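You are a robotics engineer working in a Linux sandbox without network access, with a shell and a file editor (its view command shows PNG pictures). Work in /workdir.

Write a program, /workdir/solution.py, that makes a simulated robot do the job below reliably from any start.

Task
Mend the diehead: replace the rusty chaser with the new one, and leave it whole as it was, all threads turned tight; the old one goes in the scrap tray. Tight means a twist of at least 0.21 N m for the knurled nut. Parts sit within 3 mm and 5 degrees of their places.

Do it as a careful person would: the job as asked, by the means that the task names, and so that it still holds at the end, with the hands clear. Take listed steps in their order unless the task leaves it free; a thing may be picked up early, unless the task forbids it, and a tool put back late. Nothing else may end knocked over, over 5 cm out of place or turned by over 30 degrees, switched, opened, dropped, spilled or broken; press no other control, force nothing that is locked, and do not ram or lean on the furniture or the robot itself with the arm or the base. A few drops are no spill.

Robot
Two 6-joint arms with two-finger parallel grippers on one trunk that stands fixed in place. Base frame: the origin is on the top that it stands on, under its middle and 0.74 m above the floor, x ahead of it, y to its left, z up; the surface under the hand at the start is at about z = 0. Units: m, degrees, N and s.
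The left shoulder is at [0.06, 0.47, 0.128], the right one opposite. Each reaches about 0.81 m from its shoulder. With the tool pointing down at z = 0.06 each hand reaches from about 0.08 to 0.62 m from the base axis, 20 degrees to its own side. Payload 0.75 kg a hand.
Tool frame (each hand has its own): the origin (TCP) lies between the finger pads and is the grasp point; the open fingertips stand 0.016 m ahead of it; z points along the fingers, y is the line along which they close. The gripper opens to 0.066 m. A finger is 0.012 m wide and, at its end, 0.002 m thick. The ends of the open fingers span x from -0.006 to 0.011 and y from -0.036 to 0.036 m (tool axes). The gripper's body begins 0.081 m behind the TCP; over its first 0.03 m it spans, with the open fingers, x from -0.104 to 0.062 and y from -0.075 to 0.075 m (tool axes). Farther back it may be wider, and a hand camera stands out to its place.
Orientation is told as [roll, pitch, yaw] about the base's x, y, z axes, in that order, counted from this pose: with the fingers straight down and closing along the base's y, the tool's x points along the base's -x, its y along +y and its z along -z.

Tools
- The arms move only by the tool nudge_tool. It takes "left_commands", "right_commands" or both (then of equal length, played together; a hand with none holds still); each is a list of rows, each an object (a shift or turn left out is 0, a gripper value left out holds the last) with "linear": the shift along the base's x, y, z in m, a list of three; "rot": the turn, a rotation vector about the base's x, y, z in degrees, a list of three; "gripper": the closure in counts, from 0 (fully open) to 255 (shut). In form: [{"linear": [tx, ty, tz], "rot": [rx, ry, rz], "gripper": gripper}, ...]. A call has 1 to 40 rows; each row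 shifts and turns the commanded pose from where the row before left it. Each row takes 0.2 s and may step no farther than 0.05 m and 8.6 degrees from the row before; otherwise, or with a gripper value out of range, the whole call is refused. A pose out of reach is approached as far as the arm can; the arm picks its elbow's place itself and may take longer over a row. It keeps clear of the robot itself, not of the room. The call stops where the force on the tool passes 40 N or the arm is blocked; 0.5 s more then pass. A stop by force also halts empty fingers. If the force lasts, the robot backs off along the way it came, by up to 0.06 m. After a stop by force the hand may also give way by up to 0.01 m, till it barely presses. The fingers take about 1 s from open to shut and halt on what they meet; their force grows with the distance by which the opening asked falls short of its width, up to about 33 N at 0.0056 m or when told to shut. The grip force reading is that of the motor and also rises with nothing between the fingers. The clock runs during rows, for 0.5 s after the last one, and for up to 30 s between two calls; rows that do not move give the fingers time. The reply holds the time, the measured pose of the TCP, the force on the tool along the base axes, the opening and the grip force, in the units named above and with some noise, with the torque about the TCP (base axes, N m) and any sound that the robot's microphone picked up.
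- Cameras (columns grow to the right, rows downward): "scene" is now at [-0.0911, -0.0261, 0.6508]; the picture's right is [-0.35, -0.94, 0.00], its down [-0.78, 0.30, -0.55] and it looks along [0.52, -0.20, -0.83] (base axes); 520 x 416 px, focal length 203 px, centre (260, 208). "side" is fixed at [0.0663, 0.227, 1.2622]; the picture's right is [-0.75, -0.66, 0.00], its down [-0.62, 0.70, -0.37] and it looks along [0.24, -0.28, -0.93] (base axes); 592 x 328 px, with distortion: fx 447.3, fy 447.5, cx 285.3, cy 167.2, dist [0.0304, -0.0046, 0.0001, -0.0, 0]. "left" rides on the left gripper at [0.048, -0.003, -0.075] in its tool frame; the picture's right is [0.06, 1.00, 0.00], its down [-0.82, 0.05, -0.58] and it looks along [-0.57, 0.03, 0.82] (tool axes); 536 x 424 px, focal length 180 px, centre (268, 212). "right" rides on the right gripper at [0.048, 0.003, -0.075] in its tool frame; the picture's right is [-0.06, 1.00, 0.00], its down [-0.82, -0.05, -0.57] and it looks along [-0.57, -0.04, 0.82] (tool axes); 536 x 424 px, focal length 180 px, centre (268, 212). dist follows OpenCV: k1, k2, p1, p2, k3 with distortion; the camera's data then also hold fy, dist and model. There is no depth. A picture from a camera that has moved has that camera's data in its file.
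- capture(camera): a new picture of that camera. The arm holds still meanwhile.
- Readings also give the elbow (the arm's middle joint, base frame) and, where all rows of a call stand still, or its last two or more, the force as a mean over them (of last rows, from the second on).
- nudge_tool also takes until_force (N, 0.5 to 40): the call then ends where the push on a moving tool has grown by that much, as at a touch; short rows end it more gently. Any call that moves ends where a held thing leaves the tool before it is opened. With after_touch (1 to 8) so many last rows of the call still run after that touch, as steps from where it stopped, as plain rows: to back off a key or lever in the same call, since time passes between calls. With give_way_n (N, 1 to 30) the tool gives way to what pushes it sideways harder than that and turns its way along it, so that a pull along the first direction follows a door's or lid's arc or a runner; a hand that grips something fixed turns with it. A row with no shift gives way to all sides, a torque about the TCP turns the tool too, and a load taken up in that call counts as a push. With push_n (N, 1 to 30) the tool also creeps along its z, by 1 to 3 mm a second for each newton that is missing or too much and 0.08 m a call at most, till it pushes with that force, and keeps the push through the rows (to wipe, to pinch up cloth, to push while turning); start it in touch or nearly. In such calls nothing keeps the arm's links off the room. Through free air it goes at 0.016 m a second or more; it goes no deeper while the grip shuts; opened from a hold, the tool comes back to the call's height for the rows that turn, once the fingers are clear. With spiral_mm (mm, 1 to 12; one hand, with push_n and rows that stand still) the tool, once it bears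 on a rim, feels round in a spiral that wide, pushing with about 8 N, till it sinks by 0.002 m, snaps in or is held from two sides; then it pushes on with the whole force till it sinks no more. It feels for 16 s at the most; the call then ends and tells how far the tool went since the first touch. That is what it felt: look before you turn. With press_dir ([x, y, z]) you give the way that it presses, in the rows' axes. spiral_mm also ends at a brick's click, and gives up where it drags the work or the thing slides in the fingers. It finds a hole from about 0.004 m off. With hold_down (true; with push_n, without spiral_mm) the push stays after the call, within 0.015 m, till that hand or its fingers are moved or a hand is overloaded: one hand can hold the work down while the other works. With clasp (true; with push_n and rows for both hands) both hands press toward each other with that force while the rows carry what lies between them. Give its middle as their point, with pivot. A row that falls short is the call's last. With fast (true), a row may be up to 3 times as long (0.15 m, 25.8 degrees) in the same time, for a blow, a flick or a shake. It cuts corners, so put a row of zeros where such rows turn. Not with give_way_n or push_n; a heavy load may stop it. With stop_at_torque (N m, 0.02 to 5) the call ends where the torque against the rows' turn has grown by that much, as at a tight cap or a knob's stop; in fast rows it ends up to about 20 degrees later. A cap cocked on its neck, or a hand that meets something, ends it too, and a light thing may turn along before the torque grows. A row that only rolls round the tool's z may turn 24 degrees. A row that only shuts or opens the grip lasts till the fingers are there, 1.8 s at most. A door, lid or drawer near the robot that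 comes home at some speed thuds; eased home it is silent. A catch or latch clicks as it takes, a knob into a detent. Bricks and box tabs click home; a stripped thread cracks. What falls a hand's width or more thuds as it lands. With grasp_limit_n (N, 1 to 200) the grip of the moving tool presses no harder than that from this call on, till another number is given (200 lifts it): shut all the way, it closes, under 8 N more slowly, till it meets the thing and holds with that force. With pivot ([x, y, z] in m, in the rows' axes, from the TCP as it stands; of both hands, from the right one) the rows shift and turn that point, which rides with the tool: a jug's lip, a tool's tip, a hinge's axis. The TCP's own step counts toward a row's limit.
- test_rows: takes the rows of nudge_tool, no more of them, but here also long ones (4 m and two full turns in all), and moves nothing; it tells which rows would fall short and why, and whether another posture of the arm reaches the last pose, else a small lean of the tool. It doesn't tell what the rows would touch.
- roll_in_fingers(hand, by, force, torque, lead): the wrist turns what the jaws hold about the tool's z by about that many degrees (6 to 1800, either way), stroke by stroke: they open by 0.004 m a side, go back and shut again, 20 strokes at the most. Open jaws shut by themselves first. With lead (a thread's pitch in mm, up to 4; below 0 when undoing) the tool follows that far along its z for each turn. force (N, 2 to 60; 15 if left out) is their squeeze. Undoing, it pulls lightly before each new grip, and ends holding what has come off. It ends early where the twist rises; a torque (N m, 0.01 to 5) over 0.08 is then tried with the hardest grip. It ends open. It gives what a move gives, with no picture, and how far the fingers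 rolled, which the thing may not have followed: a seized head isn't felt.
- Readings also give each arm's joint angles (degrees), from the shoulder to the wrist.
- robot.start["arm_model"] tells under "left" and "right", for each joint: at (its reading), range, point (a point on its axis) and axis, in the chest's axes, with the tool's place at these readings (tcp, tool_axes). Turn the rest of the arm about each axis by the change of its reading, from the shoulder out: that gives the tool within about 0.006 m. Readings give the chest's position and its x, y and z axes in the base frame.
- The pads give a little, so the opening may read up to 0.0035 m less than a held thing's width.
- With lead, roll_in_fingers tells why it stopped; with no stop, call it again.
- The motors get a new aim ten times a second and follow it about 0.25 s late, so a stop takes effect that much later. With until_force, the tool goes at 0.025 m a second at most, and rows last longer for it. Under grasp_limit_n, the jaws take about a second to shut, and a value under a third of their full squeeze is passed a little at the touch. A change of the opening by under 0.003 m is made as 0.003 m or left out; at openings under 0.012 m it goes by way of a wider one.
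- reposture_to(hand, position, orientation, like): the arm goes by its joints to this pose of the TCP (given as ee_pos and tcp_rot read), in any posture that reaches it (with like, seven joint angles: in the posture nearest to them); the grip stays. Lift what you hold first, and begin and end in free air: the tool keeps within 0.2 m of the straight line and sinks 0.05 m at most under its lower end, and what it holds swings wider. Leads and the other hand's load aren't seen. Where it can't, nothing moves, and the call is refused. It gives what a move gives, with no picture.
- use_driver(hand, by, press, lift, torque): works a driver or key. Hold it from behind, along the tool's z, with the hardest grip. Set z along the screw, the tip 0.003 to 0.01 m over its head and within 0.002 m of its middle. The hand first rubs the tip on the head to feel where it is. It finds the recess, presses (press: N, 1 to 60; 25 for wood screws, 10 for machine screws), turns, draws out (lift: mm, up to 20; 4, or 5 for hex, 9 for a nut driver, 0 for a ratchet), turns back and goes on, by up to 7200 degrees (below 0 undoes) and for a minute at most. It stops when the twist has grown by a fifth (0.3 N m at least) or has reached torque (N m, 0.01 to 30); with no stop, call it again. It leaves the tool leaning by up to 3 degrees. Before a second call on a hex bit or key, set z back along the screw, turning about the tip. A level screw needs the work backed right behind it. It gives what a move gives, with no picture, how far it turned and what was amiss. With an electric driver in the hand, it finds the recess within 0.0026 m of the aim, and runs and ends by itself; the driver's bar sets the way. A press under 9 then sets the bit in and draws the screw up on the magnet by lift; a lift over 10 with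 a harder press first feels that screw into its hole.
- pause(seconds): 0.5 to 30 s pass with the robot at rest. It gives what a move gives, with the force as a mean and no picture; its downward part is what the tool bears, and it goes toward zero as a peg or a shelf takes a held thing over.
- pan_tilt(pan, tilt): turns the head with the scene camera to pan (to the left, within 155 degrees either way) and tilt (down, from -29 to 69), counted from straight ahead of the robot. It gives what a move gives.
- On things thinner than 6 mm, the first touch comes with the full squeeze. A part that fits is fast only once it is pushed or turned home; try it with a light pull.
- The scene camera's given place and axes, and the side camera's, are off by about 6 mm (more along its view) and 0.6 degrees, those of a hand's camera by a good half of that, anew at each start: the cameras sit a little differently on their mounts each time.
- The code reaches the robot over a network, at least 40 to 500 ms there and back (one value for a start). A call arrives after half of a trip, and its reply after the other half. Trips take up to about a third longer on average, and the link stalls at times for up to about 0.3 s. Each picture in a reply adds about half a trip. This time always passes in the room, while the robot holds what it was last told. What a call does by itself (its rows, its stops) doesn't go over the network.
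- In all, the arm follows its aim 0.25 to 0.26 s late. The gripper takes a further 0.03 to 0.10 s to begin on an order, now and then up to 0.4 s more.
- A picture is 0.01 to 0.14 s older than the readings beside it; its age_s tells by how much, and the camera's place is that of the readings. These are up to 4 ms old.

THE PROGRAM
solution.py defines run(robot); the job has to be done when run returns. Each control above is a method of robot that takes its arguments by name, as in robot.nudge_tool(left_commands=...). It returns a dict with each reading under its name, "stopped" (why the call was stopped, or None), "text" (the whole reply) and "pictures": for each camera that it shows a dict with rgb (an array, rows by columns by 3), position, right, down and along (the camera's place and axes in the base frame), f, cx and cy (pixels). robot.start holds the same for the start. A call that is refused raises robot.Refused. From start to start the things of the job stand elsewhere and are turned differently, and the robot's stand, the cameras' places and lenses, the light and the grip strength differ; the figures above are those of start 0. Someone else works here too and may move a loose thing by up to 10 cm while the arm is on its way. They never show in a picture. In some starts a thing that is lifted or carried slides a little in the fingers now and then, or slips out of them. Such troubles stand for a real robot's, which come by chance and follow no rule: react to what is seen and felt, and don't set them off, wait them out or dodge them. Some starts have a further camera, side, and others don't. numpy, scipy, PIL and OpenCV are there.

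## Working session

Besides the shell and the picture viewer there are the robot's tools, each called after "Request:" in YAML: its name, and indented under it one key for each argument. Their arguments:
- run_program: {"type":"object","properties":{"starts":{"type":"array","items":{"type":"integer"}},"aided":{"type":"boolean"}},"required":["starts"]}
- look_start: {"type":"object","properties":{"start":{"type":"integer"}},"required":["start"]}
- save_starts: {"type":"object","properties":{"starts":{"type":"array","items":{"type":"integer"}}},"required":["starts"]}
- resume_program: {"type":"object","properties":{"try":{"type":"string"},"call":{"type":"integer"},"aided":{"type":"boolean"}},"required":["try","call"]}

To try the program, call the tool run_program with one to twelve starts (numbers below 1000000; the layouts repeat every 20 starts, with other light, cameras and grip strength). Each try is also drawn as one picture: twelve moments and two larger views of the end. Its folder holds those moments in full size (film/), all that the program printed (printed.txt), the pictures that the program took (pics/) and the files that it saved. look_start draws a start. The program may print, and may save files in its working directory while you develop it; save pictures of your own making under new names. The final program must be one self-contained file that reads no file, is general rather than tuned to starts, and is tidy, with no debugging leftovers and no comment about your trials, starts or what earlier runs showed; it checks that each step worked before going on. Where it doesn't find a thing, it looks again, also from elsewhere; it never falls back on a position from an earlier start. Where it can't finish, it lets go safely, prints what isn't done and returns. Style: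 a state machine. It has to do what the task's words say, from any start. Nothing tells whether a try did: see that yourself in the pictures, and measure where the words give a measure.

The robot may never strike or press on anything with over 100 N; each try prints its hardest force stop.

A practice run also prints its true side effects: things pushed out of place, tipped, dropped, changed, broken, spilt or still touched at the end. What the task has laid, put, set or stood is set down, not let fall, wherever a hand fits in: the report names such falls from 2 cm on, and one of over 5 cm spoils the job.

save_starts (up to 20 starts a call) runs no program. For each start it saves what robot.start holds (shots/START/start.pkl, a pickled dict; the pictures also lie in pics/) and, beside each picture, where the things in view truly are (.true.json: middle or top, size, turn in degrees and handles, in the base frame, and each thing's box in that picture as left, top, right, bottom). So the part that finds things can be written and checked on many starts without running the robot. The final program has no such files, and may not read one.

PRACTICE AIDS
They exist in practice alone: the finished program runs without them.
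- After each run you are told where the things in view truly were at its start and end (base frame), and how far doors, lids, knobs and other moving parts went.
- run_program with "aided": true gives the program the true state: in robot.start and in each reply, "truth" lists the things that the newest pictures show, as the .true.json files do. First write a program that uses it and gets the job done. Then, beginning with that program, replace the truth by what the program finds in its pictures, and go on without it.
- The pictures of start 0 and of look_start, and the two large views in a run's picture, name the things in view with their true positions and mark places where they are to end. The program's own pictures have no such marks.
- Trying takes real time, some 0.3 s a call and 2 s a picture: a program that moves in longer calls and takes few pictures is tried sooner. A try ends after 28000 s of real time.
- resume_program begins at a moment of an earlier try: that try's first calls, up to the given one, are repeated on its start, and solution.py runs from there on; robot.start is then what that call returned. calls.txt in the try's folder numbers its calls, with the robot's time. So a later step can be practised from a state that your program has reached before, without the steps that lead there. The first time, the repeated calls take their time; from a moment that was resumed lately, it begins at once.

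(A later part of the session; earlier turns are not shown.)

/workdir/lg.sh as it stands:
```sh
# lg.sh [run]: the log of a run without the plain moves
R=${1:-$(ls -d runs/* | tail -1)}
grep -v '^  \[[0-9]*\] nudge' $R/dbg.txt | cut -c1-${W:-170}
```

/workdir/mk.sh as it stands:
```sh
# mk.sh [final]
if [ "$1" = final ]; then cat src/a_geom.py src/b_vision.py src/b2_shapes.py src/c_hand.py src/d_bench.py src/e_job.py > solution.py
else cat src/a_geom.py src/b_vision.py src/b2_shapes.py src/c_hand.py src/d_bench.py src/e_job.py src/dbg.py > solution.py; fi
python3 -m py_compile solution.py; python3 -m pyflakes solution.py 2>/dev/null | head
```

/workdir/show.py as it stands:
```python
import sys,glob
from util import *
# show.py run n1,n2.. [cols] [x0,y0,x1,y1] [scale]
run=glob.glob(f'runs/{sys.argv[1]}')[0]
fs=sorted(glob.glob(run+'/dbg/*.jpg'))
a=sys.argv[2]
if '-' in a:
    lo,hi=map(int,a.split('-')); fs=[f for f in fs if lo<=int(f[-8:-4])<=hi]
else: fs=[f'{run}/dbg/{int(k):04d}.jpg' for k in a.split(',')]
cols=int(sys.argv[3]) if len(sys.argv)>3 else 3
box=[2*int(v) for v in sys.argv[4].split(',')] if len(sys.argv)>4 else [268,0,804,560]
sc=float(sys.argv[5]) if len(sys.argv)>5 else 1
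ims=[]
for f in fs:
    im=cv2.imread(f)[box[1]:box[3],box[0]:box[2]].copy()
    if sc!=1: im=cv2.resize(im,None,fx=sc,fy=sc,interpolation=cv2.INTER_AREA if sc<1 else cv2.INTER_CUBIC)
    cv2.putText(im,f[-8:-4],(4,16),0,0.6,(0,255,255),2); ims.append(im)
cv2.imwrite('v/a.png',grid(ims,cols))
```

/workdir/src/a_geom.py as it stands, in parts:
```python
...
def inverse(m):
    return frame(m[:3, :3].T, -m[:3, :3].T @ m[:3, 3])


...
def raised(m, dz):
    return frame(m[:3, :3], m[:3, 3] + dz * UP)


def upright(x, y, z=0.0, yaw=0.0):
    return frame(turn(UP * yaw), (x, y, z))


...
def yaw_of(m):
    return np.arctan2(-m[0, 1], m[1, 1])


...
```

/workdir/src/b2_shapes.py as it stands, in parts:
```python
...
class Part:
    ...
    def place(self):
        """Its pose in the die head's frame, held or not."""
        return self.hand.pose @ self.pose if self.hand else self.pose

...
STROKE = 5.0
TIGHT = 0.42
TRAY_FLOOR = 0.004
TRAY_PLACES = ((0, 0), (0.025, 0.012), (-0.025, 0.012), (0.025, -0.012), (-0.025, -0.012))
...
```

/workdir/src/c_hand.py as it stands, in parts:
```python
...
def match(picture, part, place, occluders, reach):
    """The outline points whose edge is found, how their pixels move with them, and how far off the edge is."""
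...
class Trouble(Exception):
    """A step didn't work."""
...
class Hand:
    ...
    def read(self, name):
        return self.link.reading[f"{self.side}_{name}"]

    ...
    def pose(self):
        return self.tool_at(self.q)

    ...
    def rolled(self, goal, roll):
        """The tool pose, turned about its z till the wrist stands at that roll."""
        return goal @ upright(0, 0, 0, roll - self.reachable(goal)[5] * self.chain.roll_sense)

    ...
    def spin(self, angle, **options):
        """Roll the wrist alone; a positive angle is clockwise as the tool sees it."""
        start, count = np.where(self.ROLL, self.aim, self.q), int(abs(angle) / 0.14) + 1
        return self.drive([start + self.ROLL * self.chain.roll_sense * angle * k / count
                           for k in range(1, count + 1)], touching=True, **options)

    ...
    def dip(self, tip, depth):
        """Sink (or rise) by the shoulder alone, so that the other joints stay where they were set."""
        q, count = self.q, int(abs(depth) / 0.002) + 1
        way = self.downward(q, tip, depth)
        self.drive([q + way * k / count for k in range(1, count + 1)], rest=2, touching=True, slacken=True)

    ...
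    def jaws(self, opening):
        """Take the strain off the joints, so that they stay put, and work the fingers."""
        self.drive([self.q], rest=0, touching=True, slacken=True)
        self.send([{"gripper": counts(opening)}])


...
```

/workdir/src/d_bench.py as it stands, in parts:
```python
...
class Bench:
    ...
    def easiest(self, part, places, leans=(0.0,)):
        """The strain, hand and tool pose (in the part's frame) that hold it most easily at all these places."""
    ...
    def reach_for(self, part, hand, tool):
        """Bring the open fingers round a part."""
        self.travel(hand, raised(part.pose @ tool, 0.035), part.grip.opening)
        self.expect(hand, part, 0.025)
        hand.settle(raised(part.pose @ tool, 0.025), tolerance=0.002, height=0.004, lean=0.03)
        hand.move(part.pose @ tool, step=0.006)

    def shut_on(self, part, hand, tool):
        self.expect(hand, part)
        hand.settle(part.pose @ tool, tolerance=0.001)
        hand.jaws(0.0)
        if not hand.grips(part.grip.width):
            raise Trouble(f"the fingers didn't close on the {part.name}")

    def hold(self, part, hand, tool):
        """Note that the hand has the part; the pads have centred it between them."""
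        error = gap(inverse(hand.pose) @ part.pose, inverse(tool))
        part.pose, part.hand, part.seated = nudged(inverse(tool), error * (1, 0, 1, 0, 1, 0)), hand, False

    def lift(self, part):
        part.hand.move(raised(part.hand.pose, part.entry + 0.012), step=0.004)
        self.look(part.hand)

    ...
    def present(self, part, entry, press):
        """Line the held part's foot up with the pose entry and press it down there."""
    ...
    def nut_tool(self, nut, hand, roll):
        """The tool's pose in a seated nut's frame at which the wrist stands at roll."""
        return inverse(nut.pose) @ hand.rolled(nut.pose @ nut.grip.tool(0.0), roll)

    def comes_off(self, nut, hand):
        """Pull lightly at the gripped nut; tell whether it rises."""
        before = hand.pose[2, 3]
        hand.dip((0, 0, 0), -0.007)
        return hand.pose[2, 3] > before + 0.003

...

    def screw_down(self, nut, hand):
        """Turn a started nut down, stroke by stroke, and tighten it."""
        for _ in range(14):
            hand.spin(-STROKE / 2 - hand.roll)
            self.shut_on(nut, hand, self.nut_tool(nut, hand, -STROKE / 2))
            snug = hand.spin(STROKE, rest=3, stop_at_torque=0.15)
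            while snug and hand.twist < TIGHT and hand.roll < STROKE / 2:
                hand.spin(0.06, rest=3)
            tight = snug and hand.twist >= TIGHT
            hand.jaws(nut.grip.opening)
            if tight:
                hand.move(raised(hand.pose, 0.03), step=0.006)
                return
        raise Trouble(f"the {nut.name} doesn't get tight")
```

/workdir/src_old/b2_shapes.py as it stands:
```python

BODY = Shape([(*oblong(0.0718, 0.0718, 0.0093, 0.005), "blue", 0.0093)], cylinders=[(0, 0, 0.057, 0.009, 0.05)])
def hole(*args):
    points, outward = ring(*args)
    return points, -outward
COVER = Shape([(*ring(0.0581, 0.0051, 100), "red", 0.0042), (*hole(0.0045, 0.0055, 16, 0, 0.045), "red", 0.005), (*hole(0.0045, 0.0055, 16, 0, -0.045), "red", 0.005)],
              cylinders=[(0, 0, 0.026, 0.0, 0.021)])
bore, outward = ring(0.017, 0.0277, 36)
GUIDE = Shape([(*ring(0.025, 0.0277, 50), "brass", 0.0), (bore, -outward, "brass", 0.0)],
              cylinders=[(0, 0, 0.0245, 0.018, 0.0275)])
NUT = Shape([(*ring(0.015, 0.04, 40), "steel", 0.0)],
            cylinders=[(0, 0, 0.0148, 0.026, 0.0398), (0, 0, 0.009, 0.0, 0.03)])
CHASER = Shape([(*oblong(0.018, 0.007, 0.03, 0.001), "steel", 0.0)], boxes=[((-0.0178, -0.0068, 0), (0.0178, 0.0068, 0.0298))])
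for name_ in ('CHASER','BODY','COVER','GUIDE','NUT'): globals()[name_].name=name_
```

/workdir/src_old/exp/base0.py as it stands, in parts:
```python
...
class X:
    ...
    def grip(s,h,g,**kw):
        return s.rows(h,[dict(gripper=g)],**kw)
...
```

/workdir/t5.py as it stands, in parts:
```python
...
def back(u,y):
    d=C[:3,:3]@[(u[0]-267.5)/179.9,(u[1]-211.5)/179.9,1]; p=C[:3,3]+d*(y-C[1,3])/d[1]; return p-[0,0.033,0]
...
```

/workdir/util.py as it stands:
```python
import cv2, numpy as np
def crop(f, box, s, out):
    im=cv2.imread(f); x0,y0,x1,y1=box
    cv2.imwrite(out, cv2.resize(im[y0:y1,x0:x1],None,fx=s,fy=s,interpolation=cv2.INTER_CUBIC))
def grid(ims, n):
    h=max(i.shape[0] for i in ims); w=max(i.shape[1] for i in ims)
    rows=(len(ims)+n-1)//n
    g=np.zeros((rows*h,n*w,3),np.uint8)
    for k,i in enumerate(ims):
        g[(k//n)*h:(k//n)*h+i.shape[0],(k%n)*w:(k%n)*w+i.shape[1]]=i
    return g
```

```bash
cd /workdir && sh lg.sh | head -230
```

```text
CK 0 find_die_head t=0.0 cpu=0
  [3] pan_t 0 {'pan': 0, 'tilt': 60} t=8.4 r [0.2377, -0.3605, 0.2407] [-0.3, -0.5, 31.5] F[1.3, 0.8, 1.1] M[-0.01, -0.09, -0.04] w=0.0659 g=0.0
CK 4 calibrate t=8.4 cpu=1
  [6] look l [-22.  16. 196.] d [-3.3 -1.4 -2.2] [-0.9  0.3 -0.1] diehe:71/99 cover:81/84 pipeg:86/86 leftn:40/40 right:40/40
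  [8] look l [-24. -15. 170.] d [0.3 0.1 0.3] [0.  0.1 0.1] diehe:58/80 cover:78/79 pipeg:86/86 leftn:40/40 right:39/39
  [10] look l [ 23.  16. 149.] d [-0.1  0.4  0.4] [-0.  -0.1  0. ] diehe:54/68 cover:69/71 pipeg:86/86 leftn:31/31 right:30/30
  [12] look l [-13.  22. 172.] d [-0.3 -0.3 -0.1] [-0. -0. -0.] diehe:66/90 cover:84/86 pipeg:86/86 leftn:40/40 right:40/40
  [15] look r [-16. -30. 192.] d [-4.6 -1.1 -2.5] [ 0.3 -1.5  1.6] diehe:65/92 cover:84/92 pipeg:84/86 leftn:40/40 right:40/40
  [17] look r [ 27. -23. 173.] d [ 0.4 -1.3  1. ] [-0.1 -0.2  0. ] diehe:56/84 cover:72/75 pipeg:86/86 leftn:30/30 right:40/40
  [19] look r [-22.   1. 147.] d [ 0.4  0.3 -0.8] [-0.2  0.   0.1] diehe:54/68 cover:73/73 pipeg:86/86 leftn:28/28 right:40/40
  [21] look r [-16. -25. 171.] d [-0.4  0.1 -0. ] [ 0.1  0.  -0. ] diehe:63/88 cover:84/87 pipeg:84/86 leftn:40/40 right:40/40
  [24] look l [-15.  28. 188.] d [ 0.3  0.1 -0.2] [ 0. -0. -0.] diehe:69/95 cover:85/89 pipeg:84/86 leftn:40/40 right:40/40
  [26] look l [-109.   99.  153.] d [-0.3 -1.1  0.2] [ 0.1  0.1 -0. ] diehe:34/47 cover:46/48 pipeg:76/79 leftn:14/14 right:40/40 newch:100/100
        new chaser [-104.4   72.5    0. ]  yaw 11.6 | err [1. 0. 0.] Tyaw -168.0 Ttilt 0
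  * [26] locate new chaser
  [28] look l [-18.  30. 186.] d [-0.   0.2 -0.3] [-0. -0. -0.] diehe:68/94 cover:85/92 pipeg:83/86 leftn:40/40 right:40/40
  [31] look r [  -8. -206.  147.] d [-0.2 -0.1  0.9] [ 0.1 -0.  -0.1] diehe:34/36 cover:39/41 pipeg:16/19 leftn:0/0 right:20/20 scrap:81/86
        scrap tray [  11.9 -182.2    0. ]  yaw 88.3 | err [ 1. -1.  0.] Tyaw -92.0 Ttilt 0
  * [31] locate scrap tray
CK 31 remove_guide t=82.3 cpu=5
  [35] look l [  2.  -3. 135.] d [ 0.  -0.2  0.1] [0.1 0.  0. ] diehe:43/86 cover:76/76 leftn:40/40 right:40/40 pipeg:78/86
        pipe guide [-0.  0. 63.]  yaw -0.0 | err [-0.  0.  0.] Tyaw -90.0 Ttilt 0
  settle 1 [1.7 1.  0.5] [ 0.1 -0.2  0.2]
  [38] look l [  0.  -1. 102.] d [ 0.2 -0.1 -0.1] [0. 0. 0.] diehe:34/61 cover:67/67 leftn:40/40 right:39/40 pipeg:61/86
        pipe guide [-0.  0. 63.]  yaw -0.0 | err [-0.  0.  0.] Tyaw -90.0 Ttilt 0
  settle 3 [-0.2 -0.8 -1.3] [ 0.1 -0.  -0.1]
  * [43] hold pipe guide left [ 1.4  0.  33.6] [0.1 0. ] w=0.0524 g=33.0 q=[ 61.  33.  68.  -2.  81. -29.]
  [45] look l [ -0.   0. 124.] d [-0.2  0.   0.3] [-0.  0.  0.] diehe:41/72 cover:47/50 leftn:40/40 right:33/33 pipeg:52/73
       held pipe guide slide [-1.   0.1  0.5] [-0. -0. -0.] | err [-0. -0.  1.] Tyaw -90.0 Ttilt 0
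  * [46] spot pipe guide base [ 92. 160.] yaw 0
  [50] look l [-211.  132.   72.] d [ 0.  0. -0.] [-0.  0. -0.] diehe:0/0 cover:0/0 leftn:0/0 right:0/0 pipeg:55/73
       held pipe guide slide [-1.2  0.1  0.7] [-0.  -0.6 -0. ] | err [0. 1. 0.] Tyaw -90.0 Ttilt 1
  settle 0 [ 0.9  0.6 -1.2] [ 0.4 -0.1 -0. ]
  * let_go pipe guide [ 0.   0.  -0.3] [-0.8 -0.1  0. ] [-0.1, 5.5, 18.3]
  [56] look l [-208.  132.   66.] d [ 0.  -0.   0.3] [-0. -0. -0.] diehe:0/0 cover:0/0 leftn:0/0 right:0/0 pipeg:80/86
        pipe guide [-208.7  129.9   -0. ]  yaw 0.1 | err [ 0.  1. -0.] Tyaw -90.0 Ttilt 0
CK 56 remove_nuts t=123.4 cpu=6
  [59] look l [  2.  45. 137.] d [-0.1 -0.1  0.1] [-0.  -0.1  0. ] diehe:47/73 cover:64/65 right:40/40 leftn:40/40
        left nut [ 0.  45.  65.9]  yaw -0.0 | err [ 0.  0. -0.] Tyaw -90.0 Ttilt 0
  settle 2 [-0.  -0.7 -0.5] [ 0.2  0.1 -0.2]
  [63] look l [ -1.  46. 103.] d [ 0.1 -0.  -0. ] [ 0.  0. -0.] diehe:33/52 cover:59/61 right:35/36 leftn:39/40
        left nut [ 0.  45.  65.7]  yaw -0.0 | err [ 0.  0. -0.] Tyaw -90.0 Ttilt 0
  settle 1 [-0.5 -0.2  0.5] [-0.1 -0.  -0.2]
  spin -286/-286 drift [0.6 0.4 0.8] lean [0.5 0.2] twist -0.04
  spin 287/287 drift [-3.1  1.3 -2.3] lean [-0.1  0.7] twist -0.00
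  [71] look l [ -3.  47. 101.] d [ 0.1 -0.   0. ] [ 0. -0. -0.] diehe:30/47 cover:55/55 right:28/28 leftn:40/40
        left nut [ 0.  45.  66.7]  yaw -0.0 | err [ 0.  0. -0.] Tyaw -164.0 Ttilt 0
  settle 3 [ 0.7 -0.1 -1.3] [-0.3 -0.2  0.3]
  spin -286/-286 drift [-0.4 -0.4  0.8] lean [-0.3  0.3] twist -0.05
  spin 287/286 drift [ 0.7 -1.5 -2. ] lean [-0.3  0.2] twist -0.05
  [81] look l [  1.  43. 100.] d [ 0.1 -0.2 -0.1] [ 0. -0.  0.] diehe:33/52 cover:62/62 right:36/36 leftn:38/40
        left nut [ 0.  45.  67.8]  yaw -0.0 | err [ 0.  0. -0.] Tyaw 122.0 Ttilt 0
  settle 2 [ 0.8 -0.6 -0.3] [ 0.1  0.2 -0.2]
  spin -287/-286 drift [0.4 0.3 0.6] lean [-0.1  0.4] twist -0.03
  spin 286/286 drift [-1.4  1.5 -1.4] lean [-0.4  0.7] twist -0.03
  [90] look l [ -1.  47. 103.] d [-0.1  0.3 -0.1] [ 0.  0. -0.] diehe:32/50 cover:62/62 right:32/32 leftn:38/40
        left nut [ 0.  45.  68.6]  yaw -0.0 | err [ 0.  0. -0.] Tyaw 47.0 Ttilt 0
  settle 1 [-0.5 -0.3  0.5] [-0.1  0.1  0.1]
  spin -286/-286 drift [1.  0.5 0.9] lean [0.3 0.2] twist -0.06
  spin 287/286 drift [-1.8  1.6 -1.4] lean [-0.1  0.7] twist 0.02
  [98] look l [ -1.  48. 105.] d [-0.1 -0.  -0. ] [ 0. -0. -0.] diehe:33/50 cover:61/61 right:34/34 leftn:38/40
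        left nut [ 0.  45.  69.7]  yaw -0.0 | err [ 0.  0. -0.] Tyaw -27.0 Ttilt 0
  settle 2 [ 0.1  0.5 -0.8] [ 0.  -0.4 -0.3]
  spin -286/-286 drift [-0.6 -0.6  0.9] lean [0.5 0. ] twist -0.05
  spin 285/286 drift [-0.8  0.3 -1. ] lean [0.4 0. ] twist -0.01
  [107] look l [ -1.  45. 105.] d [ 0.  -0.   0.3] [-0.  0. -0.] diehe:35/54 cover:61/61 right:40/40 leftn:38/40
        left nut [ 0.  45.  70.7]  yaw -0.0 | err [ 0.  0. -0.] Tyaw -101.0 Ttilt 0
  settle 1 [ 0.5 -0.6 -1.8] [-0.1 -0.5 -0.2]
  spin -286/-286 drift [-1.1 -0.3  0.7] lean [0.2 0.1] twist -0.06
  spin 286/286 drift [-0.9  0.2 -1. ] lean [0.4 0.2] twist 0.02
  [115] look l [ -1.  44. 104.] d [-0.  -0.2  0.1] [-0.  0. -0.] diehe:34/53 cover:61/61 right:39/40 leftn:39/40
        left nut [ 0.  45.  71.7]  yaw -0.0 | err [ 0.  0. -0.] Tyaw -176.0 Ttilt 0
  settle 3 [-0.6 -0.4 -1.5] [-0.  -0.1 -0.1]
  spin -286/-286 drift [1.  0.6 0.5] lean [-0.3  0.5] twist -0.04
  * [122] dip [  0.2  45.8 106.6][-0.3  0.4][2.7, -5.2, -20.1]
  spin 286/286 drift [-0.2 -0.5 -3.1] lean [-0.5  0.3] twist -0.02
  [126] look l [ -0.  46. 106.] d [ 0.3 -0.1  0. ] [-0. -0. -0.] diehe:33/52 cover:61/61 right:40/40 leftn:35/40
        left nut [ 0.  45.  72.6]  yaw -0.0 | err [ 0.  0. -0.] Tyaw 109.0 Ttilt 0
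  settle 2 [0.7 0.1 1.2] [-0.3  0.   0.1]
  spin -286/-286 drift [0.3 0.1 3. ] lean [-0.1 -0.2] twist -0.01
  * [132] dip [ -0.   44.9 116.4][-0.2 -0.3][0.4, -1.1, -2.8]
  * [132] hold left nut left [-0.3  0.  39.2] [0.3 0. ] w=0.0287 g=33.0 q=[ 58.  23.  79.  -1.  79. 143.]
  [134] look l [ -1.  46. 133.] d [-0.4  0.3 -0.1] [ 0.  0. -0.] diehe:27/73 cover:73/82 right:0/0 leftn:21/23
       held left nut slide [-0.7  0.  -1.7] [ 0.  -0.6  0. ] | err [-0.  2. -0.] Tyaw 35.0 Ttilt 0
  * [135] spot left nut base [312. 148.] yaw -45
  [139] look l [ 10. 122.  77.] d [-0.7  0.1  0.7] [0.2 0.  0. ] diehe:35/38 cover:31/42 right:0/0 leftn:23/24
       held left nut slide [ 0.1 -0.   0.3] [0.  0.3 0. ] | err [ 0.  1. -0.] Tyaw -10.0 Ttilt 1
  settle 0 [-0.2 -0.8  1. ] [0.2 0.2 0.2]
  * let_go left nut [ 0.   0.  -0.3] [-0.3 -0.2  0. ] [-3.4, 2.5, 17.0]
  [145] look l [  7. 123.  65.] d [-0.2  0.1  0.2] [0.1 0.  0.1] diehe:33/37 cover:27/38 right:0/0 leftn:40/40
        left nut [  9.3 120.7   0. ]  yaw -45.2 | err [0. 1. 0.] Tyaw -9.0 Ttilt 0
  [149] look r [ -1. -45. 133.] d [ 0.6  0.  -0.3] [-0.   0.  -0.1] diehe:26/66 cover:61/62 right:40/40
        right nut [ -0.  -45.   65.9]  yaw -0.0 | err [-0. -0. -0.] Tyaw -90.0 Ttilt 0
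  settle 1 [1.2 1.  1.7] [ 0.3 -0.4 -0.1]
  [152] look r [ -0. -44. 103.] d [ 0.3  0.1 -0.2] [-0.1  0.  -0.1] diehe:9/50 cover:53/53 right:38/40
        right nut [ -0.  -45.   65.7]  yaw 0.0 | err [-0. -0. -0.] Tyaw -90.0 Ttilt 0
  settle 1 [ 0.5 -0.2  1. ] [-0.3  0.3 -0. ]
  spin -286/-286 drift [-0.7  0.1  0.6] lean [-0.3 -0.3] twist -0.01
  spin 286/286 drift [-0.5 -1.7 -2.4] lean [-0.5 -0.7] twist 0.03
  [160] look r [ -2. -46. 100.] d [0.1 0.  0.1] [-0.1  0.  -0. ] diehe:9/49 cover:52/52 right:39/40
        right nut [ -0.  -45.   66.7]  yaw 0.0 | err [-0. -0. -0.] Tyaw -164.0 Ttilt 0
  settle 2 [ 0.  -0.3  1.3] [-0.1 -0.2 -0.2]
  spin -286/-286 drift [-0.5  0.5  0.7] lean [ 0.1 -0.2] twist -0.08
  spin 285/286 drift [-0.5  1.4  1.1] lean [-0.2  0.1] twist -0.01
  [169] look r [ -1. -43. 107.] d [0.  0.1 0.2] [-0.  0. -0.] diehe:10/53 cover:55/55 right:38/40
        right nut [ -0.  -45.   67.6]  yaw 0.0 | err [-0. -0. -0.] Tyaw 122.0 Ttilt 0
  settle 3 [-0.5 -0.3 -0.9] [-0.2  0.4  0.1]
  spin -286/-286 drift [-1.3  0.8  0.4] lean [-0.7 -0.1] twist -0.03
  spin 287/287 drift [-0.8 -1.2 -0.6] lean [-1.1 -0.4] twist 0.01
  [179] look r [ -1. -47. 102.] d [ 0.1 -0.1 -0.1] [-0.  0. -0.] diehe:11/49 cover:52/52 right:39/40
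        right nut [ -0.  -45.   68.6]  yaw 0.0 | err [-0. -0. -0.] Tyaw 47.0 Ttilt 0
  settle 3 [0.4 0.3 0. ] [ 0.1 -0.2 -0.1]
  spin -286/-286 drift [ 0.4 -0.7  1.5] lean [ 0.  -0.1] twist -0.07
  spin 286/286 drift [-1.   0.9  1.4] lean [-0.2  0. ] twist -0.01
  [189] look r [ -1. -44. 107.] d [-0.   0.1 -0.1] [-0. -0. -0.] diehe:10/53 cover:54/54 right:39/40
        right nut [ -0.  -45.   69.7]  yaw 0.0 | err [-0. -0. -0.] Tyaw -27.0 Ttilt 0
  settle 3 [-0.3  0.3  1.5] [-0.   0.3  0.4]
  spin -286/-286 drift [ 0.  -0.1  0.7] lean [-0.5 -0.1] twist -0.03
  spin 287/287 drift [ 0.6 -1.1  1. ] lean [-0.8 -0.1] twist 0.00
  [199] look r [  1. -46. 110.] d [0.1 0.1 0.3] [-0.  0. -0.] diehe:11/55 cover:55/55 right:36/40
        right nut [ -0.  -45.   70.6]  yaw 0.0 | err [-0. -0. -0.] Tyaw -101.0 Ttilt 0
  settle 4 [-0.  -0.6 -1.6] [-0.1 -0.3  0.2]
  spin -286/-286 drift [-2.2  1.4  0.9] lean [ 0.1 -0.9] twist -0.05
  spin 286/286 drift [-0.6 -0.5  0.1] lean [-0.1 -1.1] twist -0.02
  [210] look r [ -3. -46. 106.] d [ 0.1 -0.  -0.3] [-0. -0. -0.] diehe:11/51 cover:51/51 right:38/40
        right nut [ -0.  -45.   71.7]  yaw 0.0 | err [-0. -0. -0.] Tyaw -177.0 Ttilt 0
  settle 4 [-0.8  0.1  0.2] [-0.1  0.3  0.2]
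  spin -286/-286 drift [-0.1  0.   0.6] lean [-0.4 -0.2] twist -0.06
  * [218] dip [ -0.2 -44.9 107.7][-0.4 -0.2][0.5, 0.5, -11.3]
  spin 286/286 drift [ 1.6 -1.6 -1.7] lean [-0.3 -0.4] twist 0.01
  [222] look r [  1. -46. 107.] d [ 0.2 -0.1  0.1] [-0.  0. -0.] diehe:10/53 cover:53/53 right:40/40
        right nut [ -0.  -45.   72.6]  yaw 0.0 | err [-0. -0. -0.] Tyaw 109.0 Ttilt 0
  settle 2 [-0.5  0.3 -0.3] [0.1 0.  0.2]
  spin -286/-286 drift [0.6 2.5 3.3] lean [0.2 0.2] twist 0.02
  * [228] dip [  0.5 -43.8 114.1][0.2 0.1][1.0, 0.6, -3.4]
  spin 286/286 drift [ 0.1 -0.1  0.2] lean [0.1 0.1] twist 0.01
  [232] look r [  1. -44. 114.] d [-0.2 -0.1  0.1] [ 0.  0. -0.] diehe:11/56 cover:48/57 right:1/40
        right nut [ -0. -45.  69.]  yaw 0.0 | err [-41. -23.   3.] Tyaw -148.0 Ttilt 180
!! [232] remove_nuts: the right nut isn't where it was
CK 232 remove_nuts t=577.9 cpu=11
  [234] look r [ -1. -46. 142.] d [-0.2  0.2 -0.1] [0.1 0.  0. ] diehe:29/67 cover:54/62 right:3/40
        right nut [ -0.  -45.   70.1]  yaw 0.0 | err [-41. -23.   4.] Tyaw -148.0 Ttilt 180
!! [234] remove_nuts: the right nut isn't where it was
CK 234 remove_nuts t=580.1 cpu=11
  [236] look r [ -0. -45. 146.] d [-0.2  0.2 -0.2] [ 0.1  0.  -0. ] diehe:29/67 cover:56/64 right:2/40
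        right nut [ -0.  -45.   72.4]  yaw 0.0 | err [-41. -23.   6.] Tyaw -148.0 Ttilt 180
!! [236] remove_nuts: the right nut isn't where it was
CK 236 remove_nuts t=582.2 cpu=11
  [238] look r [ -0. -43. 144.] d [-0.2  0.3 -0.2] [0.1 0.  0. ] diehe:30/69 cover:61/71 right:2/40
        right nut [ -0.  -45.   72.3]  yaw 0.0 | err [-41. -23.   6.] Tyaw -148.0 Ttilt 180
!! [238] remove_nuts: the right nut isn't where it was
CK 238 remove_nuts t=584.2 cpu=11
  [240] look r [ -1. -45. 142.] d [-0.3  0.1 -0.1] [ 0.1  0.  -0. ] diehe:27/67 cover:57/64 right:3/40
        right nut [ -0.  -45.   69.6]  yaw 0.0 | err [-41. -23.   4.] Tyaw -148.0 Ttilt 180
!! [240] remove_nuts: the right nut isn't where it was
CK 240 remove_nuts t=586.2 cpu=12
  [242] look r [ -1. -45. 145.] d [-0.3  0.2 -0.2] [0.1 0.  0. ] diehe:29/67 cover:56/64 right:2/40
        right nut [ -0.  -45.   71.1]  yaw 0.0 | err [-41. -23.   5.] Tyaw -148.0 Ttilt 180
!! [242] remove_nuts: the right nut isn't where it was
!! [242] END remove_nuts t=588 cpu=12
```

```bash
cd /workdir && python3 - <<'E'
s=open('src/d_bench.py').read()
a=s.index('    def comes_off(self'); b=s.index('    def screw_down(self')
s=s[:a]+'''    def comes_off(self, nut):
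        """Pull lightly at the held nut; tell whether it rises off its stud, else press it back."""
        hand, foot = nut.hand, nut.pose[:3, 3]
        for pull in (0.007, 0.009, 0.011):
            hand.dip(foot, -pull)
            if nut.place[2, 3] > STUD_TOP + 0.002:
                return True
            if hand.read("contact_force")[2] < -12:
                break
        hand.dip(foot, 0.002)
        return False

    def leave_on_stud(self, nut):
        height = min(nut.place[2, 3], STUD_TOP)
        nut.hand.jaws(nut.grip.opening)
        nut.pose, nut.hand, nut.seated = upright(*nut.seat[:2, 3], height), None, True

    def unscrew(self, nut):
        """Turn a nut off its stud, stroke by stroke, and lift it."""
        hand = self.easiest(nut, [nut.pose])[1]
        if hand is None:
            raise Trouble(f"the {nut.name} is out of reach")
        tool = self.nut_tool(nut, hand, STROKE / 2)
        self.reach_for(nut, hand, tool)
        for _ in range(14):
            self.shut_on(nut, hand, tool)
            nearly_off = nut.pose[2, 3] > STUD_TOP - 0.002
            self.hold(nut, hand, tool)
            hand.spin(-STROKE)
            if (nearly_off or nut.place[2, 3] > STUD_TOP) and self.comes_off(nut):
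                self.lift(nut)
                return
            self.leave_on_stud(nut)
            hand.spin(STROKE / 2 - hand.roll)
        raise Trouble(f"the {nut.name} doesn't come off")

    def start_thread(self, nut):
        """Set the held nut on its stud and turn it till a light pull doesn't lift it."""
        hand = nut.hand
        for _ in range(3):
            tool = hand.rolled(raised(nut.seat, nut.entry) @ inverse(nut.pose), -STROKE / 2)
            self.present(nut, upright(*nut.seat[:2, 3], STUD_TOP, yaw_of(tool @ nut.pose)), 0.004)
            hand.spin(STROKE, stop_at_torque=0.15)
            if not self.comes_off(nut):
                self.leave_on_stud(nut)
                return hand
        raise Trouble(f"the {nut.name} doesn't catch its thread")

'''+s[b:]
open('src/d_bench.py','w').write(s)
s=open('src/b2_shapes.py').read()
s=s.replace("TRAY_FLOOR = ","STUD_TOP = 0.074\nTRAY_FLOOR = ")
open('src/b2_shapes.py','w').write(s)
E
cat > lg.sh <<'E'
# lg.sh run from to [all]: the log of a run without the plain moves
R=$(ls -d runs/${1:-*}* | tail -1)
awk -v lo=${2:-0} -v hi=${3:-99999} '{ if (match($0,/\[[0-9]+\] /) && RSTART<12) n=substr($0,RSTART+1,RLENGTH-3)+0; if (n>=lo && n<=hi) print }' $R/dbg.txt > /tmp/lg.txt
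if [ "$4" = all ]; then cat /tmp/lg.txt; elif [ "$4" = look ]; then grep -v '^  \[[0-9]*\] nudge' /tmp/lg.txt; else grep -v -e '^  \[[0-9]*\] nudge' -e '^  \[[0-9]*\] look' -e '^  settle' -e '^  spin' -e '^        [a-z]' -e 'hold .* nut' /tmp/lg.txt; fi | cut -c1-${W:-170}
E
sh mk.sh
```

```text
(no output)
```

Request:
run_program:
  starts: [5]
  aided: true

```text
start 5: the program ran to its end; ended at 968 s after 474 calls; force stops 0; side effects: none; picture: runs/021_start5/film.png
truly, at the start (base frame, m): chaser middle [0.331, 0.009, 0.045], turned -45.0 degrees; chaser middle [0.331, 0.057, 0.045], turned 45.0 degrees; new chaser middle [0.202, 0.105, 0.015], turned -168.0 degrees; die head cover middle [0.307, 0.033, 0.07], turned -90.0 degrees; pipe guide middle [0.307, 0.033, 0.077], turned -90.0 degrees; knurled nut middle [0.307, 0.078, 0.086], turned -90.0 degrees; knurled nut middle [0.307, -0.012, 0.086], turned -90.0 degrees; rusty chaser middle [0.283, 0.057, 0.045], turned 135.0 degrees; scrap tray top [0.318, -0.148, 0.004], turned -92.0 degrees; stop rod middle [0.374, 0.25, 0.059], turned -90.0 degrees; taper shank middle [0.287, 0.29, 0.047], turned -90.0 degrees; scrap tray middle [0.318, -0.148, 0.015], turned -92.0 degrees; planet pin middle [0.2, 0.235, 0.036], turned -90.0 degrees; planet pin middle [0.2, 0.282, 0.036], turned -90.0 degrees; sun gear spindle middle [0.374, 0.33, 0.058], turned -90.0 degrees; planet pin middle [0.2, 0.329, 0.036], turned -90.0 degrees
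truly, at the end (base frame, m): chaser middle [0.331, 0.009, 0.045], turned -45.0 degrees; chaser middle [0.331, 0.057, 0.045], turned 45.0 degrees; new chaser middle [0.284, 0.056, 0.049], turned 135.0 degrees; chaser middle [0.283, 0.009, 0.045], turned -135.0 degrees; die head cover middle [-0.026, 0.167, 0.011], turned -91.0 degrees; pipe guide middle [0.096, 0.164, 0.014], turned -90.0 degrees; knurled nut middle [0.306, 0.153, 0.02], turned -12.0 degrees; knurled nut middle [0.198, -0.151, 0.02], turned -10.0 degrees; rusty chaser middle [0.324, -0.146, 0.019], turned 178.0 degrees; scrap tray top [0.319, -0.148, 0.004], turned -92.0 degrees; blue ringed tap middle [0.287, -0.344, 0.064], turned -90.0 degrees; red ringed tap middle [0.222, -0.344, 0.054], turned -90.0 degrees; planet pin middle [0.2, 0.235, 0.036], turned -90.0 degrees; stop rod middle [0.374, 0.25, 0.059], turned -90.0 degrees; yellow ringed tap middle [0.352, -0.344, 0.049], turned -90.0 degrees; scrap tray middle [0.319, -0.148, 0.015], turned -92.0 degrees
[336] fit_new_chaser: the new chaser doesn't sit right
[361] fit_new_chaser: the new chaser doesn't sit right
[394] fit_new_chaser: the new chaser doesn't sit right
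[422] fit_new_chaser: the new chaser doesn't sit right
[447] fit_new_chaser: the new chaser doesn't sit right
[474] fit_new_chaser: the new chaser doesn't sit right
[474] END fit_new_chaser t=967 cpu=19
```

```bash
cd /workdir && sh lg.sh 021 215 362 look | grep -v '^  spin' | cut -c1-150
```

```text
  * [215] hold right nut right [ 0.   0.  35.6] [0. 0.] w=0.0287 g=32.9 q=[ 61.  35.  61.   2.  84. 143.]
  [220] look r [  1. -46. 105.] d [ 0.1 -0.1  0.1] [-0. -0. -0.] diehe:10/53 cover:53/53 right:38/40
        right nut [ -0.  -45.   72.5]  yaw 0.0 | err [-0. -0. -0.] Tyaw 110.0 Ttilt 0
  settle 5 [0.3 0.2 1.8] [ 0.4 -0.1  0.1]
  * [227] hold right nut right [-1.3  0.  38.9] [0.4 0. ] w=0.0287 g=33.1 q=[ 61.  35.  60.   2.  85. 143.]
  * [229] dip [  1.  -42.7  79.9][0.2 0.6][2.6, 4.7, -1.4]
  [231] look r [  3. -41. 142.] d [ 0.4 -0.1 -0.1] [-0.  -0.1 -0.1] diehe:46/71 cover:90/102 right:24/24
       held right nut slide [ 0.1 -0.1 -0.4] [0.  0.4 0. ] | err [-0. -0.  0.] Tyaw 35.0 Ttilt 2
  * [232] spot right nut base [ 192. -160.] yaw -118
  [235] look r [-108. -188.   77.] d [ 0.9 -1.7 -1. ] [-0.2  0.1 -0.1] diehe:33/33 cover:0/0 right:24/24
       held right nut slide [ 0.1  0.2 -0.4] [ 0.   0.5 -0. ] | err [ 0. -1. -0.] Tyaw -10.0 Ttilt 1
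  settle 0 [0.  0.4 1.1] [-0.2  0.1 -0.2]
  * let_go right nut [ 0.   0.  -0.7] [ 0.1 -0.2  0. ] [-3.0, -6.6, 20.5]
  [241] look r [-107. -184.   70.] d [ 0.2 -0.2 -0.1] [-0.  -0.  -0.1] diehe:36/37 cover:0/0 right:40/40
        right nut [-108.1 -185.    -0. ]  yaw -117.5 | err [ 1. -1. -0.] Tyaw -10.0 Ttilt 0
CK 241 remove_cover t=586.4 cpu=11
  [246] look l [  0.  -3. 123.] d [ 0.1  0.2 -0. ] [-0.1  0.  -0.1] diehe:46/85 cover:111/122
        cover [ 0. -0. 60.]  yaw 0.0 | err [ 0. -0. -0.] Tyaw -90.0 Ttilt 0
  settle 1 [-0.2 -1.8  0.4] [-0.3  0.2 -0. ]
  [249] look l [ 1. -1. 83.] d [ 0.3  0.1 -0.3] [0. 0. 0.] diehe:42/61 cover:92/109
        cover [-0. -0. 60.]  yaw 0.0 | err [-0. -0. -0.] Tyaw -90.0 Ttilt 0
  settle 0 [ 0.7 -0.  -1.6] [0.2 0.  0.1]
  * [251] hold cover left [ 0.7  0.  21.8] [0.3 0. ] w=0.0526 g=32.6 q=[ 61.  33.  69.  -2.  79. -29.]
  [253] look l [-1. -0. 96.] d [-0.1 -0.2  0.1] [-0.  0.  0.] diehe:41/59 cover:99/108
       held cover slide [-0.7 -0.   0.5] [-0.1 -5.1  0.3] | err [ 0.  0. -0.] Tyaw -91.0 Ttilt 4
  * [254] spot cover base [-32. 160.] yaw -1
  [258] look l [-334.  131.   64.] d [-0. -0. -0.] [-0.  0.  0.] diehe:0/0 cover:106/108
       held cover slide [-1.2 -0.1  0. ] [-0.  -5.1  0. ] | err [-0. -0.  1.] Tyaw -91.0 Ttilt 5
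  settle 0 [ 0.7  3.3 -2.8] [ 0.4  0.2 -0. ]
  * let_go cover [ 0.   0.  -0.1] [-0. -0.  0.] [1.8, 7.3, 15.3]
  [264] look l [-332.  131.   56.] d [-0.   0.  -0.1] [0. 0. 0.] diehe:0/0 cover:114/117
        cover [-333.3  134.5    0. ]  yaw -1.0 | err [-0.  0. -0.] Tyaw -91.0 Ttilt 0
CK 264 find_rusty_chaser t=628.3 cpu=11
  [267] look l [-15.  27. 138.] d [ 0.1 -0.1 -0.3] [-0.  0.  0.] diehe:68/72
CK 267 scrap_rusty_chaser t=635.3 cpu=12
  [271] look r [-21.  24. 102.] d [ 1.   0.2 -0.9] [-0.  -0.   0.1] diehe:61/66 rusty:100/100
        rusty chaser [-24.  24.  30.]  yaw 135.0 | err [-0.  0.  0.] Tyaw 135.0 Ttilt 0
  settle 2 [-0.7 -0.8  0.8] [-0.3 -0.1 -0.1]
  [275] look r [-23.  22.  61.] d [ 0.8 -0.4 -0.7] [-0.1  0.1  0. ] diehe:56/56 rusty:100/100
        rusty chaser [-24.  24.  30.]  yaw 135.0 | err [-0.  0.  0.] Tyaw 135.0 Ttilt 0
  settle 8 [ 0.2 -0.   1.1] [ 0.1 -0.   0.1]
  * [285] hold rusty chaser right [ 2.5  0.  40.8] [0.2 0. ] w=0.0133 g=33.1 q=[ 66.  51.  39.   1.  90. 113.]
  [287] look r [-21.  24.  96.] d [0.1 0.1 0.2] [ 0.  -0.   0.1] diehe:64/68 rusty:47/57
       held rusty chaser slide [ 3.4  0.3 -6. ] [ 0.1 -3.7  0. ] | err [-3.  4.  6.] Tyaw 135.0 Ttilt 3
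  [290] look r [  22. -182.  118.] d [0.2 0.3 0.7] [ 0.1  0.  -0.1] diehe:45/47 scrap:60/65 rusty:39/55
        scrap tray [  11.9 -182.    -0. ]  yaw 88.4 | err [ 1. -1. -0.] Tyaw -92.0 Ttilt 0
       held rusty chaser slide [-0.4  0.3  0.4] [ 0.1 -0.3 -0.1] | err [-4.  1.  6.] Tyaw 178.0 Ttilt 5
  [292] look r [  19. -184.   78.] d [-0.  -0.2 -0.2] [-0.   0.  -0.1] diehe:24/24 rusty:40/55
       held rusty chaser slide [-0.2  0.4 -0.2] [ 0.1 -0.2 -0.1] | err [-4.  1.  6.] Tyaw 178.0 Ttilt 5
  settle 0 [-0.1  1.6  0.9] [-0.3  0.1 -0.2]
  * let_go rusty chaser [0. 0. 5.] [ 1.1 -0.4 -0. ] [-4.4, -3.9, 22.1]
  [298] look r [  22. -180.   73.] d [0.  0.1 0. ] [ 0.  0. -0.] diehe:26/26 rusty:86/100
        rusty chaser [  15.3 -179.7    4. ]  yaw 178.5 | err [-2. -1.  0.] Tyaw 178.0 Ttilt 0
CK 298 find_teeth t=685.9 cpu=13
  [303] look l [-144.   61.  114.] d [-0.3 -0.2 -0.5] [-0.   0.1  0. ] diehe:42/49 newch:100/100
        new chaser [-104.9   72.2    0. ]  yaw 11.7 | err [0. 0. 0.] Tyaw -168.0 Ttilt 0
  * [304] end_shine 56.024681091308594
  [308] look l [-63.  79. 113.] d [-0.1  0.2 -0.3] [-0.1 -0.1  0. ] diehe:55/60 newch:100/100
        new chaser [-104.1   72.6    0. ]  yaw 11.3 | err [1. 1. 0.] Tyaw -168.0 Ttilt 0
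  * [309] end_shine 76.10958862304688
CK 309 fit_new_chaser t=707.1 cpu=14
  [313] look l [-102.   70.   71.] d [-0.5 -0.3 -0.1] [-0.2  0.   0. ] diehe:44/62 newch:100/100
        new chaser [-105.    72.1    0. ]  yaw -168.6 | err [-0.  0.  0.] Tyaw -168.0 Ttilt 0
  settle 1 [-0.  -0.1 -0.3] [-0.3 -0.2 -0.2]
  [316] look l [-102.   72.   34.] d [-0.4 -0.  -0.2] [-0.1  0.  -0. ] diehe:38/51 newch:97/100
        new chaser [-105.    72.4    0. ]  yaw -168.6 | err [0. 0. 0.] Tyaw -168.0 Ttilt 0
  settle 0 [-0.2 -0.8 -1.5] [ 0.  -0.1  0.2]
  * [318] hold new chaser left [ 2.6  0.  33.5] [-0.1  0. ] w=0.0131 g=33.0 q=[ 68.  17. 106.  -2.  58.  80.]
  [320] look l [-104.   75.   59.] d [-0.  -0.1  0.1] [-0. -0. -0.] diehe:8/27 newch:45/46
       held new chaser slide [ 0.6 -0.2 -0.2] [-0.  -0.1  0.2] | err [-1. -0.  1.] Tyaw -169.0 Ttilt 1
  [324] look l [-20.  20.  96.] d [0.  0.1 0.1] [ 0.  -0.   0.1] diehe:65/70 newch:27/46
       held new chaser slide [ 0.6 -0.   0.7] [0.  0.3 0.1] | err [ 0. -0.  0.] Tyaw 135.0 Ttilt 0
  [326] look l [-20.  20.  83.] d [-0.  -0.2 -0. ] [ 0. -0.  0.] diehe:63/66 newch:31/45
       held new chaser slide [ 0.7 -0.1 -0.2] [-0.   0.   0.2] | err [-1. -1.  1.] Tyaw 135.0 Ttilt 0
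  settle 2 [ 0.3  0.7 -0. ] [-0.3 -0.  -0.1]
  * [330] dip [-23.2  23.5  38.3][-0.3  0.4][-1.2, 3.7, -1.2]
  * let_go new chaser [ 4.6 -5.4  5.2] [-1.8 -1.   0.1] [3.4, -4.3, 4.4]
  [336] look l [-17.  15. 100.] d [ 0.  -0.1 -0.1] [0. 0. 0.] diehe:67/71 newch:100/100
        new chaser [-25.4  24.9  38.2] [-1.8  1.6] yaw 134.9 | err [-3.  2.  4.] Tyaw 135.0 Ttilt 15
  * [336] sits new chaser False
!! [336] fit_new_chaser: the new chaser doesn't sit right
CK 336 fit_new_chaser t=753.7 cpu=14
  [339] look l [-37.  49. 143.] d [ 0.4  0.1 -0.2] [ 0.1 -0.   0. ] diehe:67/72 newch:93/100
        new chaser [-25.7  26.7  39.9] [-1.7  2.3] yaw 133.6 | err [-3.  4.  6.] Tyaw 135.0 Ttilt 15
  * [339] sits new chaser False
  [342] look l [-24.  24. 112.] d [ 0.4  1.  -0.4] [-0.3  0.1 -0.2] diehe:64/70 newch:89/100
        new chaser [-25.7  26.7  39.9] [-1.7  2.3] yaw 133.6 | err [-3.  4.  6.] Tyaw 135.0 Ttilt 15
  settle 1 [ 1.   0.7 -0.3] [-0.1 -0.1  0.3]
  [345] look l [-25.  26.  76.] d [ 0.1 -0.3  0.4] [-0.1  0.1  0. ] diehe:55/60 newch:57/100
        new chaser [-25.7  26.7  39.9] [-1.7  2.3] yaw 133.6 | err [-3.  4.  6.] Tyaw 135.0 Ttilt 15
  settle 0 [ 0.  -0.2  1.1] [-0.2  0.1 -0. ]
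  * [347] hold new chaser left [ 2.7  0.  36. ] [0. 0.] w=0.0131 g=32.9 q=[62. 25. 85. -2. 69. 16.]
  [349] look l [-27.  28.  99.] d [-0.2  0.1  0. ] [0. 0. 0.] diehe:62/65 newch:46/49
       held new chaser slide [-2.4  0.1  1.9] [ 0.  -4.4 -0. ] | err [-2.  3.  4.] Tyaw 134.0 Ttilt 14
  [351] look l [-20.  21. 101.] d [0.2 0.  0. ] [ 0.  -0.1  0. ] diehe:64/69 newch:37/52
       held new chaser slide [-1.9 -0.1  1.4] [-0.  -2.6 -0. ] | err [-2.  1.  4.] Tyaw 135.0 Ttilt 8
  [353] look l [-21.  19.  88.] d [-0.1 -0.3 -0. ] [-0.  0.  0.] diehe:60/66 newch:27/48
       held new chaser slide [-1.3 -0.1 -4.5] [-0.  -4.7 -0. ] | err [-1.  1.  8.] Tyaw 135.0 Ttilt 5
  settle 0 [ 0.1  0.1 -0.8] [-0.1  0.  -0.1]
  * [355] dip [-22.7  23.2  42.6][-8.4  8.4][-0.6, 1.4, 7.4]
  * let_go new chaser [ 2.9 -3.6 12.1] [-1.7 -1.   0.1] [1.1, 1.3, 18.2]
  [361] look l [-19.  18. 105.] d [-0.1  0.2 -0.1] [0.1 0.  0. ] diehe:60/67 newch:100/100
        new chaser [-25.8  25.4  37. ] [-0.7  0.7] yaw 134.7 | err [-2.  3.  3.] Tyaw 135.0 Ttilt 14
  * [361] sits new chaser False
!! [361] fit_new_chaser: the new chaser doesn't sit right
CK 361 fit_new_chaser t=791.1 cpu=15
```

```bash
cd /workdir && W=200 sh lg.sh 021 249 255 all | grep nudge; echo; W=200 sh lg.sh 021 283 287 all | grep nudge;  echo; W=200 sh lg.sh 021 324 336 all | grep nudge; python3 show.py 021* 253,287,290,320,324,326,336,349 4 168,100,368,300 1.2
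```

```text
  [250] nudge 1  t=606.1 l [0.3107, 0.0376, 0.0824] [0.5, 2.6, -89.7] F[1.3, -2.3, -0.2] M[0.02, 0.02, -0.03] w=0.0659 g=0.1
  [251] nudge 1  t=608.1 l [0.3102, 0.0363, 0.082] [0.7, 2.4, -89.9] F[1.2, -0.9, -0.1] M[-0.2, 0.04, -0.03] w=0.0526 g=32.6
  [252] nudge 8  t=610.6 l [0.3102, 0.0374, 0.0964] [0.2, 3.1, -90.4] F[4.5, -7.4, -7.9] M[-0.27, -0.07, -0.12] w=0.0526 g=33.2
  [255] nudge 2  t=613.3 l [0.3088, 0.0407, 0.1083] [0.0, 3.8, -89.9] F[0.2, -1.6, -7.4] M[-0.09, -0.03, 0.03] w=0.0526 g=32.9

  [283] nudge 2  t=663.3 r [0.285, 0.0532, 0.0716] [-0.5, 1.3, -46.9] F[-1.8, -4.1, -0.5] M[0.04, 0.02, 0.0] w=0.0256 g=0.0
  [284] nudge 1  t=664.4 r [0.2854, 0.0544, 0.0742] [-0.2, 1.4, -46.9] F[-2.5, -5.3, -1.5] M[0.08, -0.03, -0.02] w=0.0256 g=0.0
  [285] nudge 1  t=665.9 r [0.2853, 0.0543, 0.0763] [-0.3, 1.4, -46.8] F[-3.2, -6.7, -1.3] M[0.01, 0.02, 0.0] w=0.0133 g=33.1
  [286] nudge 8  t=668.4 r [0.286, 0.0547, 0.1014] [-0.5, 1.2, -46.7] F[-2.1, -3.4, -1.3] M[0.06, 0.02, 0.03] w=0.0133 g=32.8

  [325] nudge 5  t=737.0 l [0.2908, 0.058, 0.083] [1.6, 0.5, -44.8] F[0.8, -1.1, 0.0] M[0.09, 0.0, -0.01] w=0.0131 g=32.7
  [327] nudge 2  t=738.9 l [0.2912, 0.0606, 0.0805] [2.1, 0.6, -45.1] F[2.3, -4.7, -2.0] M[0.05, 0.03, 0.03] w=0.0131 g=32.9
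  [328] nudge 2  t=740.2 l [0.2899, 0.06, 0.0826] [1.7, 0.5, -45.2] F[0.5, -2.2, -3.1] M[0.04, -0.01, -0.04] w=0.0131 g=32.7
  [329] nudge 2  t=741.5 l [0.2904, 0.0593, 0.0833] [1.6, 0.3, -45.2] F[-1.0, 1.4, -1.8] M[0.06, 0.0, 0.0] w=0.0131 g=32.8
  [330] nudge 8  t=744.0 l [0.2899, 0.0591, 0.0717] [2.0, 1.5, -45.1] F[-1.2, 3.7, -1.2] M[-0.05, -0.05, 0.0] w=0.0131 g=33.5
  [331] nudge 7  t=746.3 l [0.2925, 0.0554, 0.0686] [1.7, 0.1, -45.4] F[-1.6, 3.3, 14.2] M[0.19, 0.2, -0.02] w=0.0131 g=32.9
  [332] nudge 7  t=748.8 l [0.2927, 0.0555, 0.0685] [1.3, -1.0, -45.1] F[3.4, -4.3, 4.4] M[0.1, -0.01, -0.03] w=0.0131 g=33.0
  [333] nudge 1  t=750.0 l [0.2926, 0.0554, 0.0685] [1.3, -1.0, -45.1] F[-0.7, 3.4, 0.6] M[0.09, 0.04, -0.02] w=0.0131 g=33.4
  [334] nudge 1  t=751.4 l [0.2932, 0.0545, 0.0693] [1.3, -1.2, -45.0] F[-0.6, 0.8, -0.9] M[0.11, 0.02, 0.03] w=0.0262 g=0.1
  [335] nudge 7  t=753.7 l [0.2942, 0.0528, 0.0993] [1.3, -1.4, -44.8] F[-0.1, -0.1, -2.1] M[-0.12, -0.04, -0.02] w=0.0262 g=0.1
```

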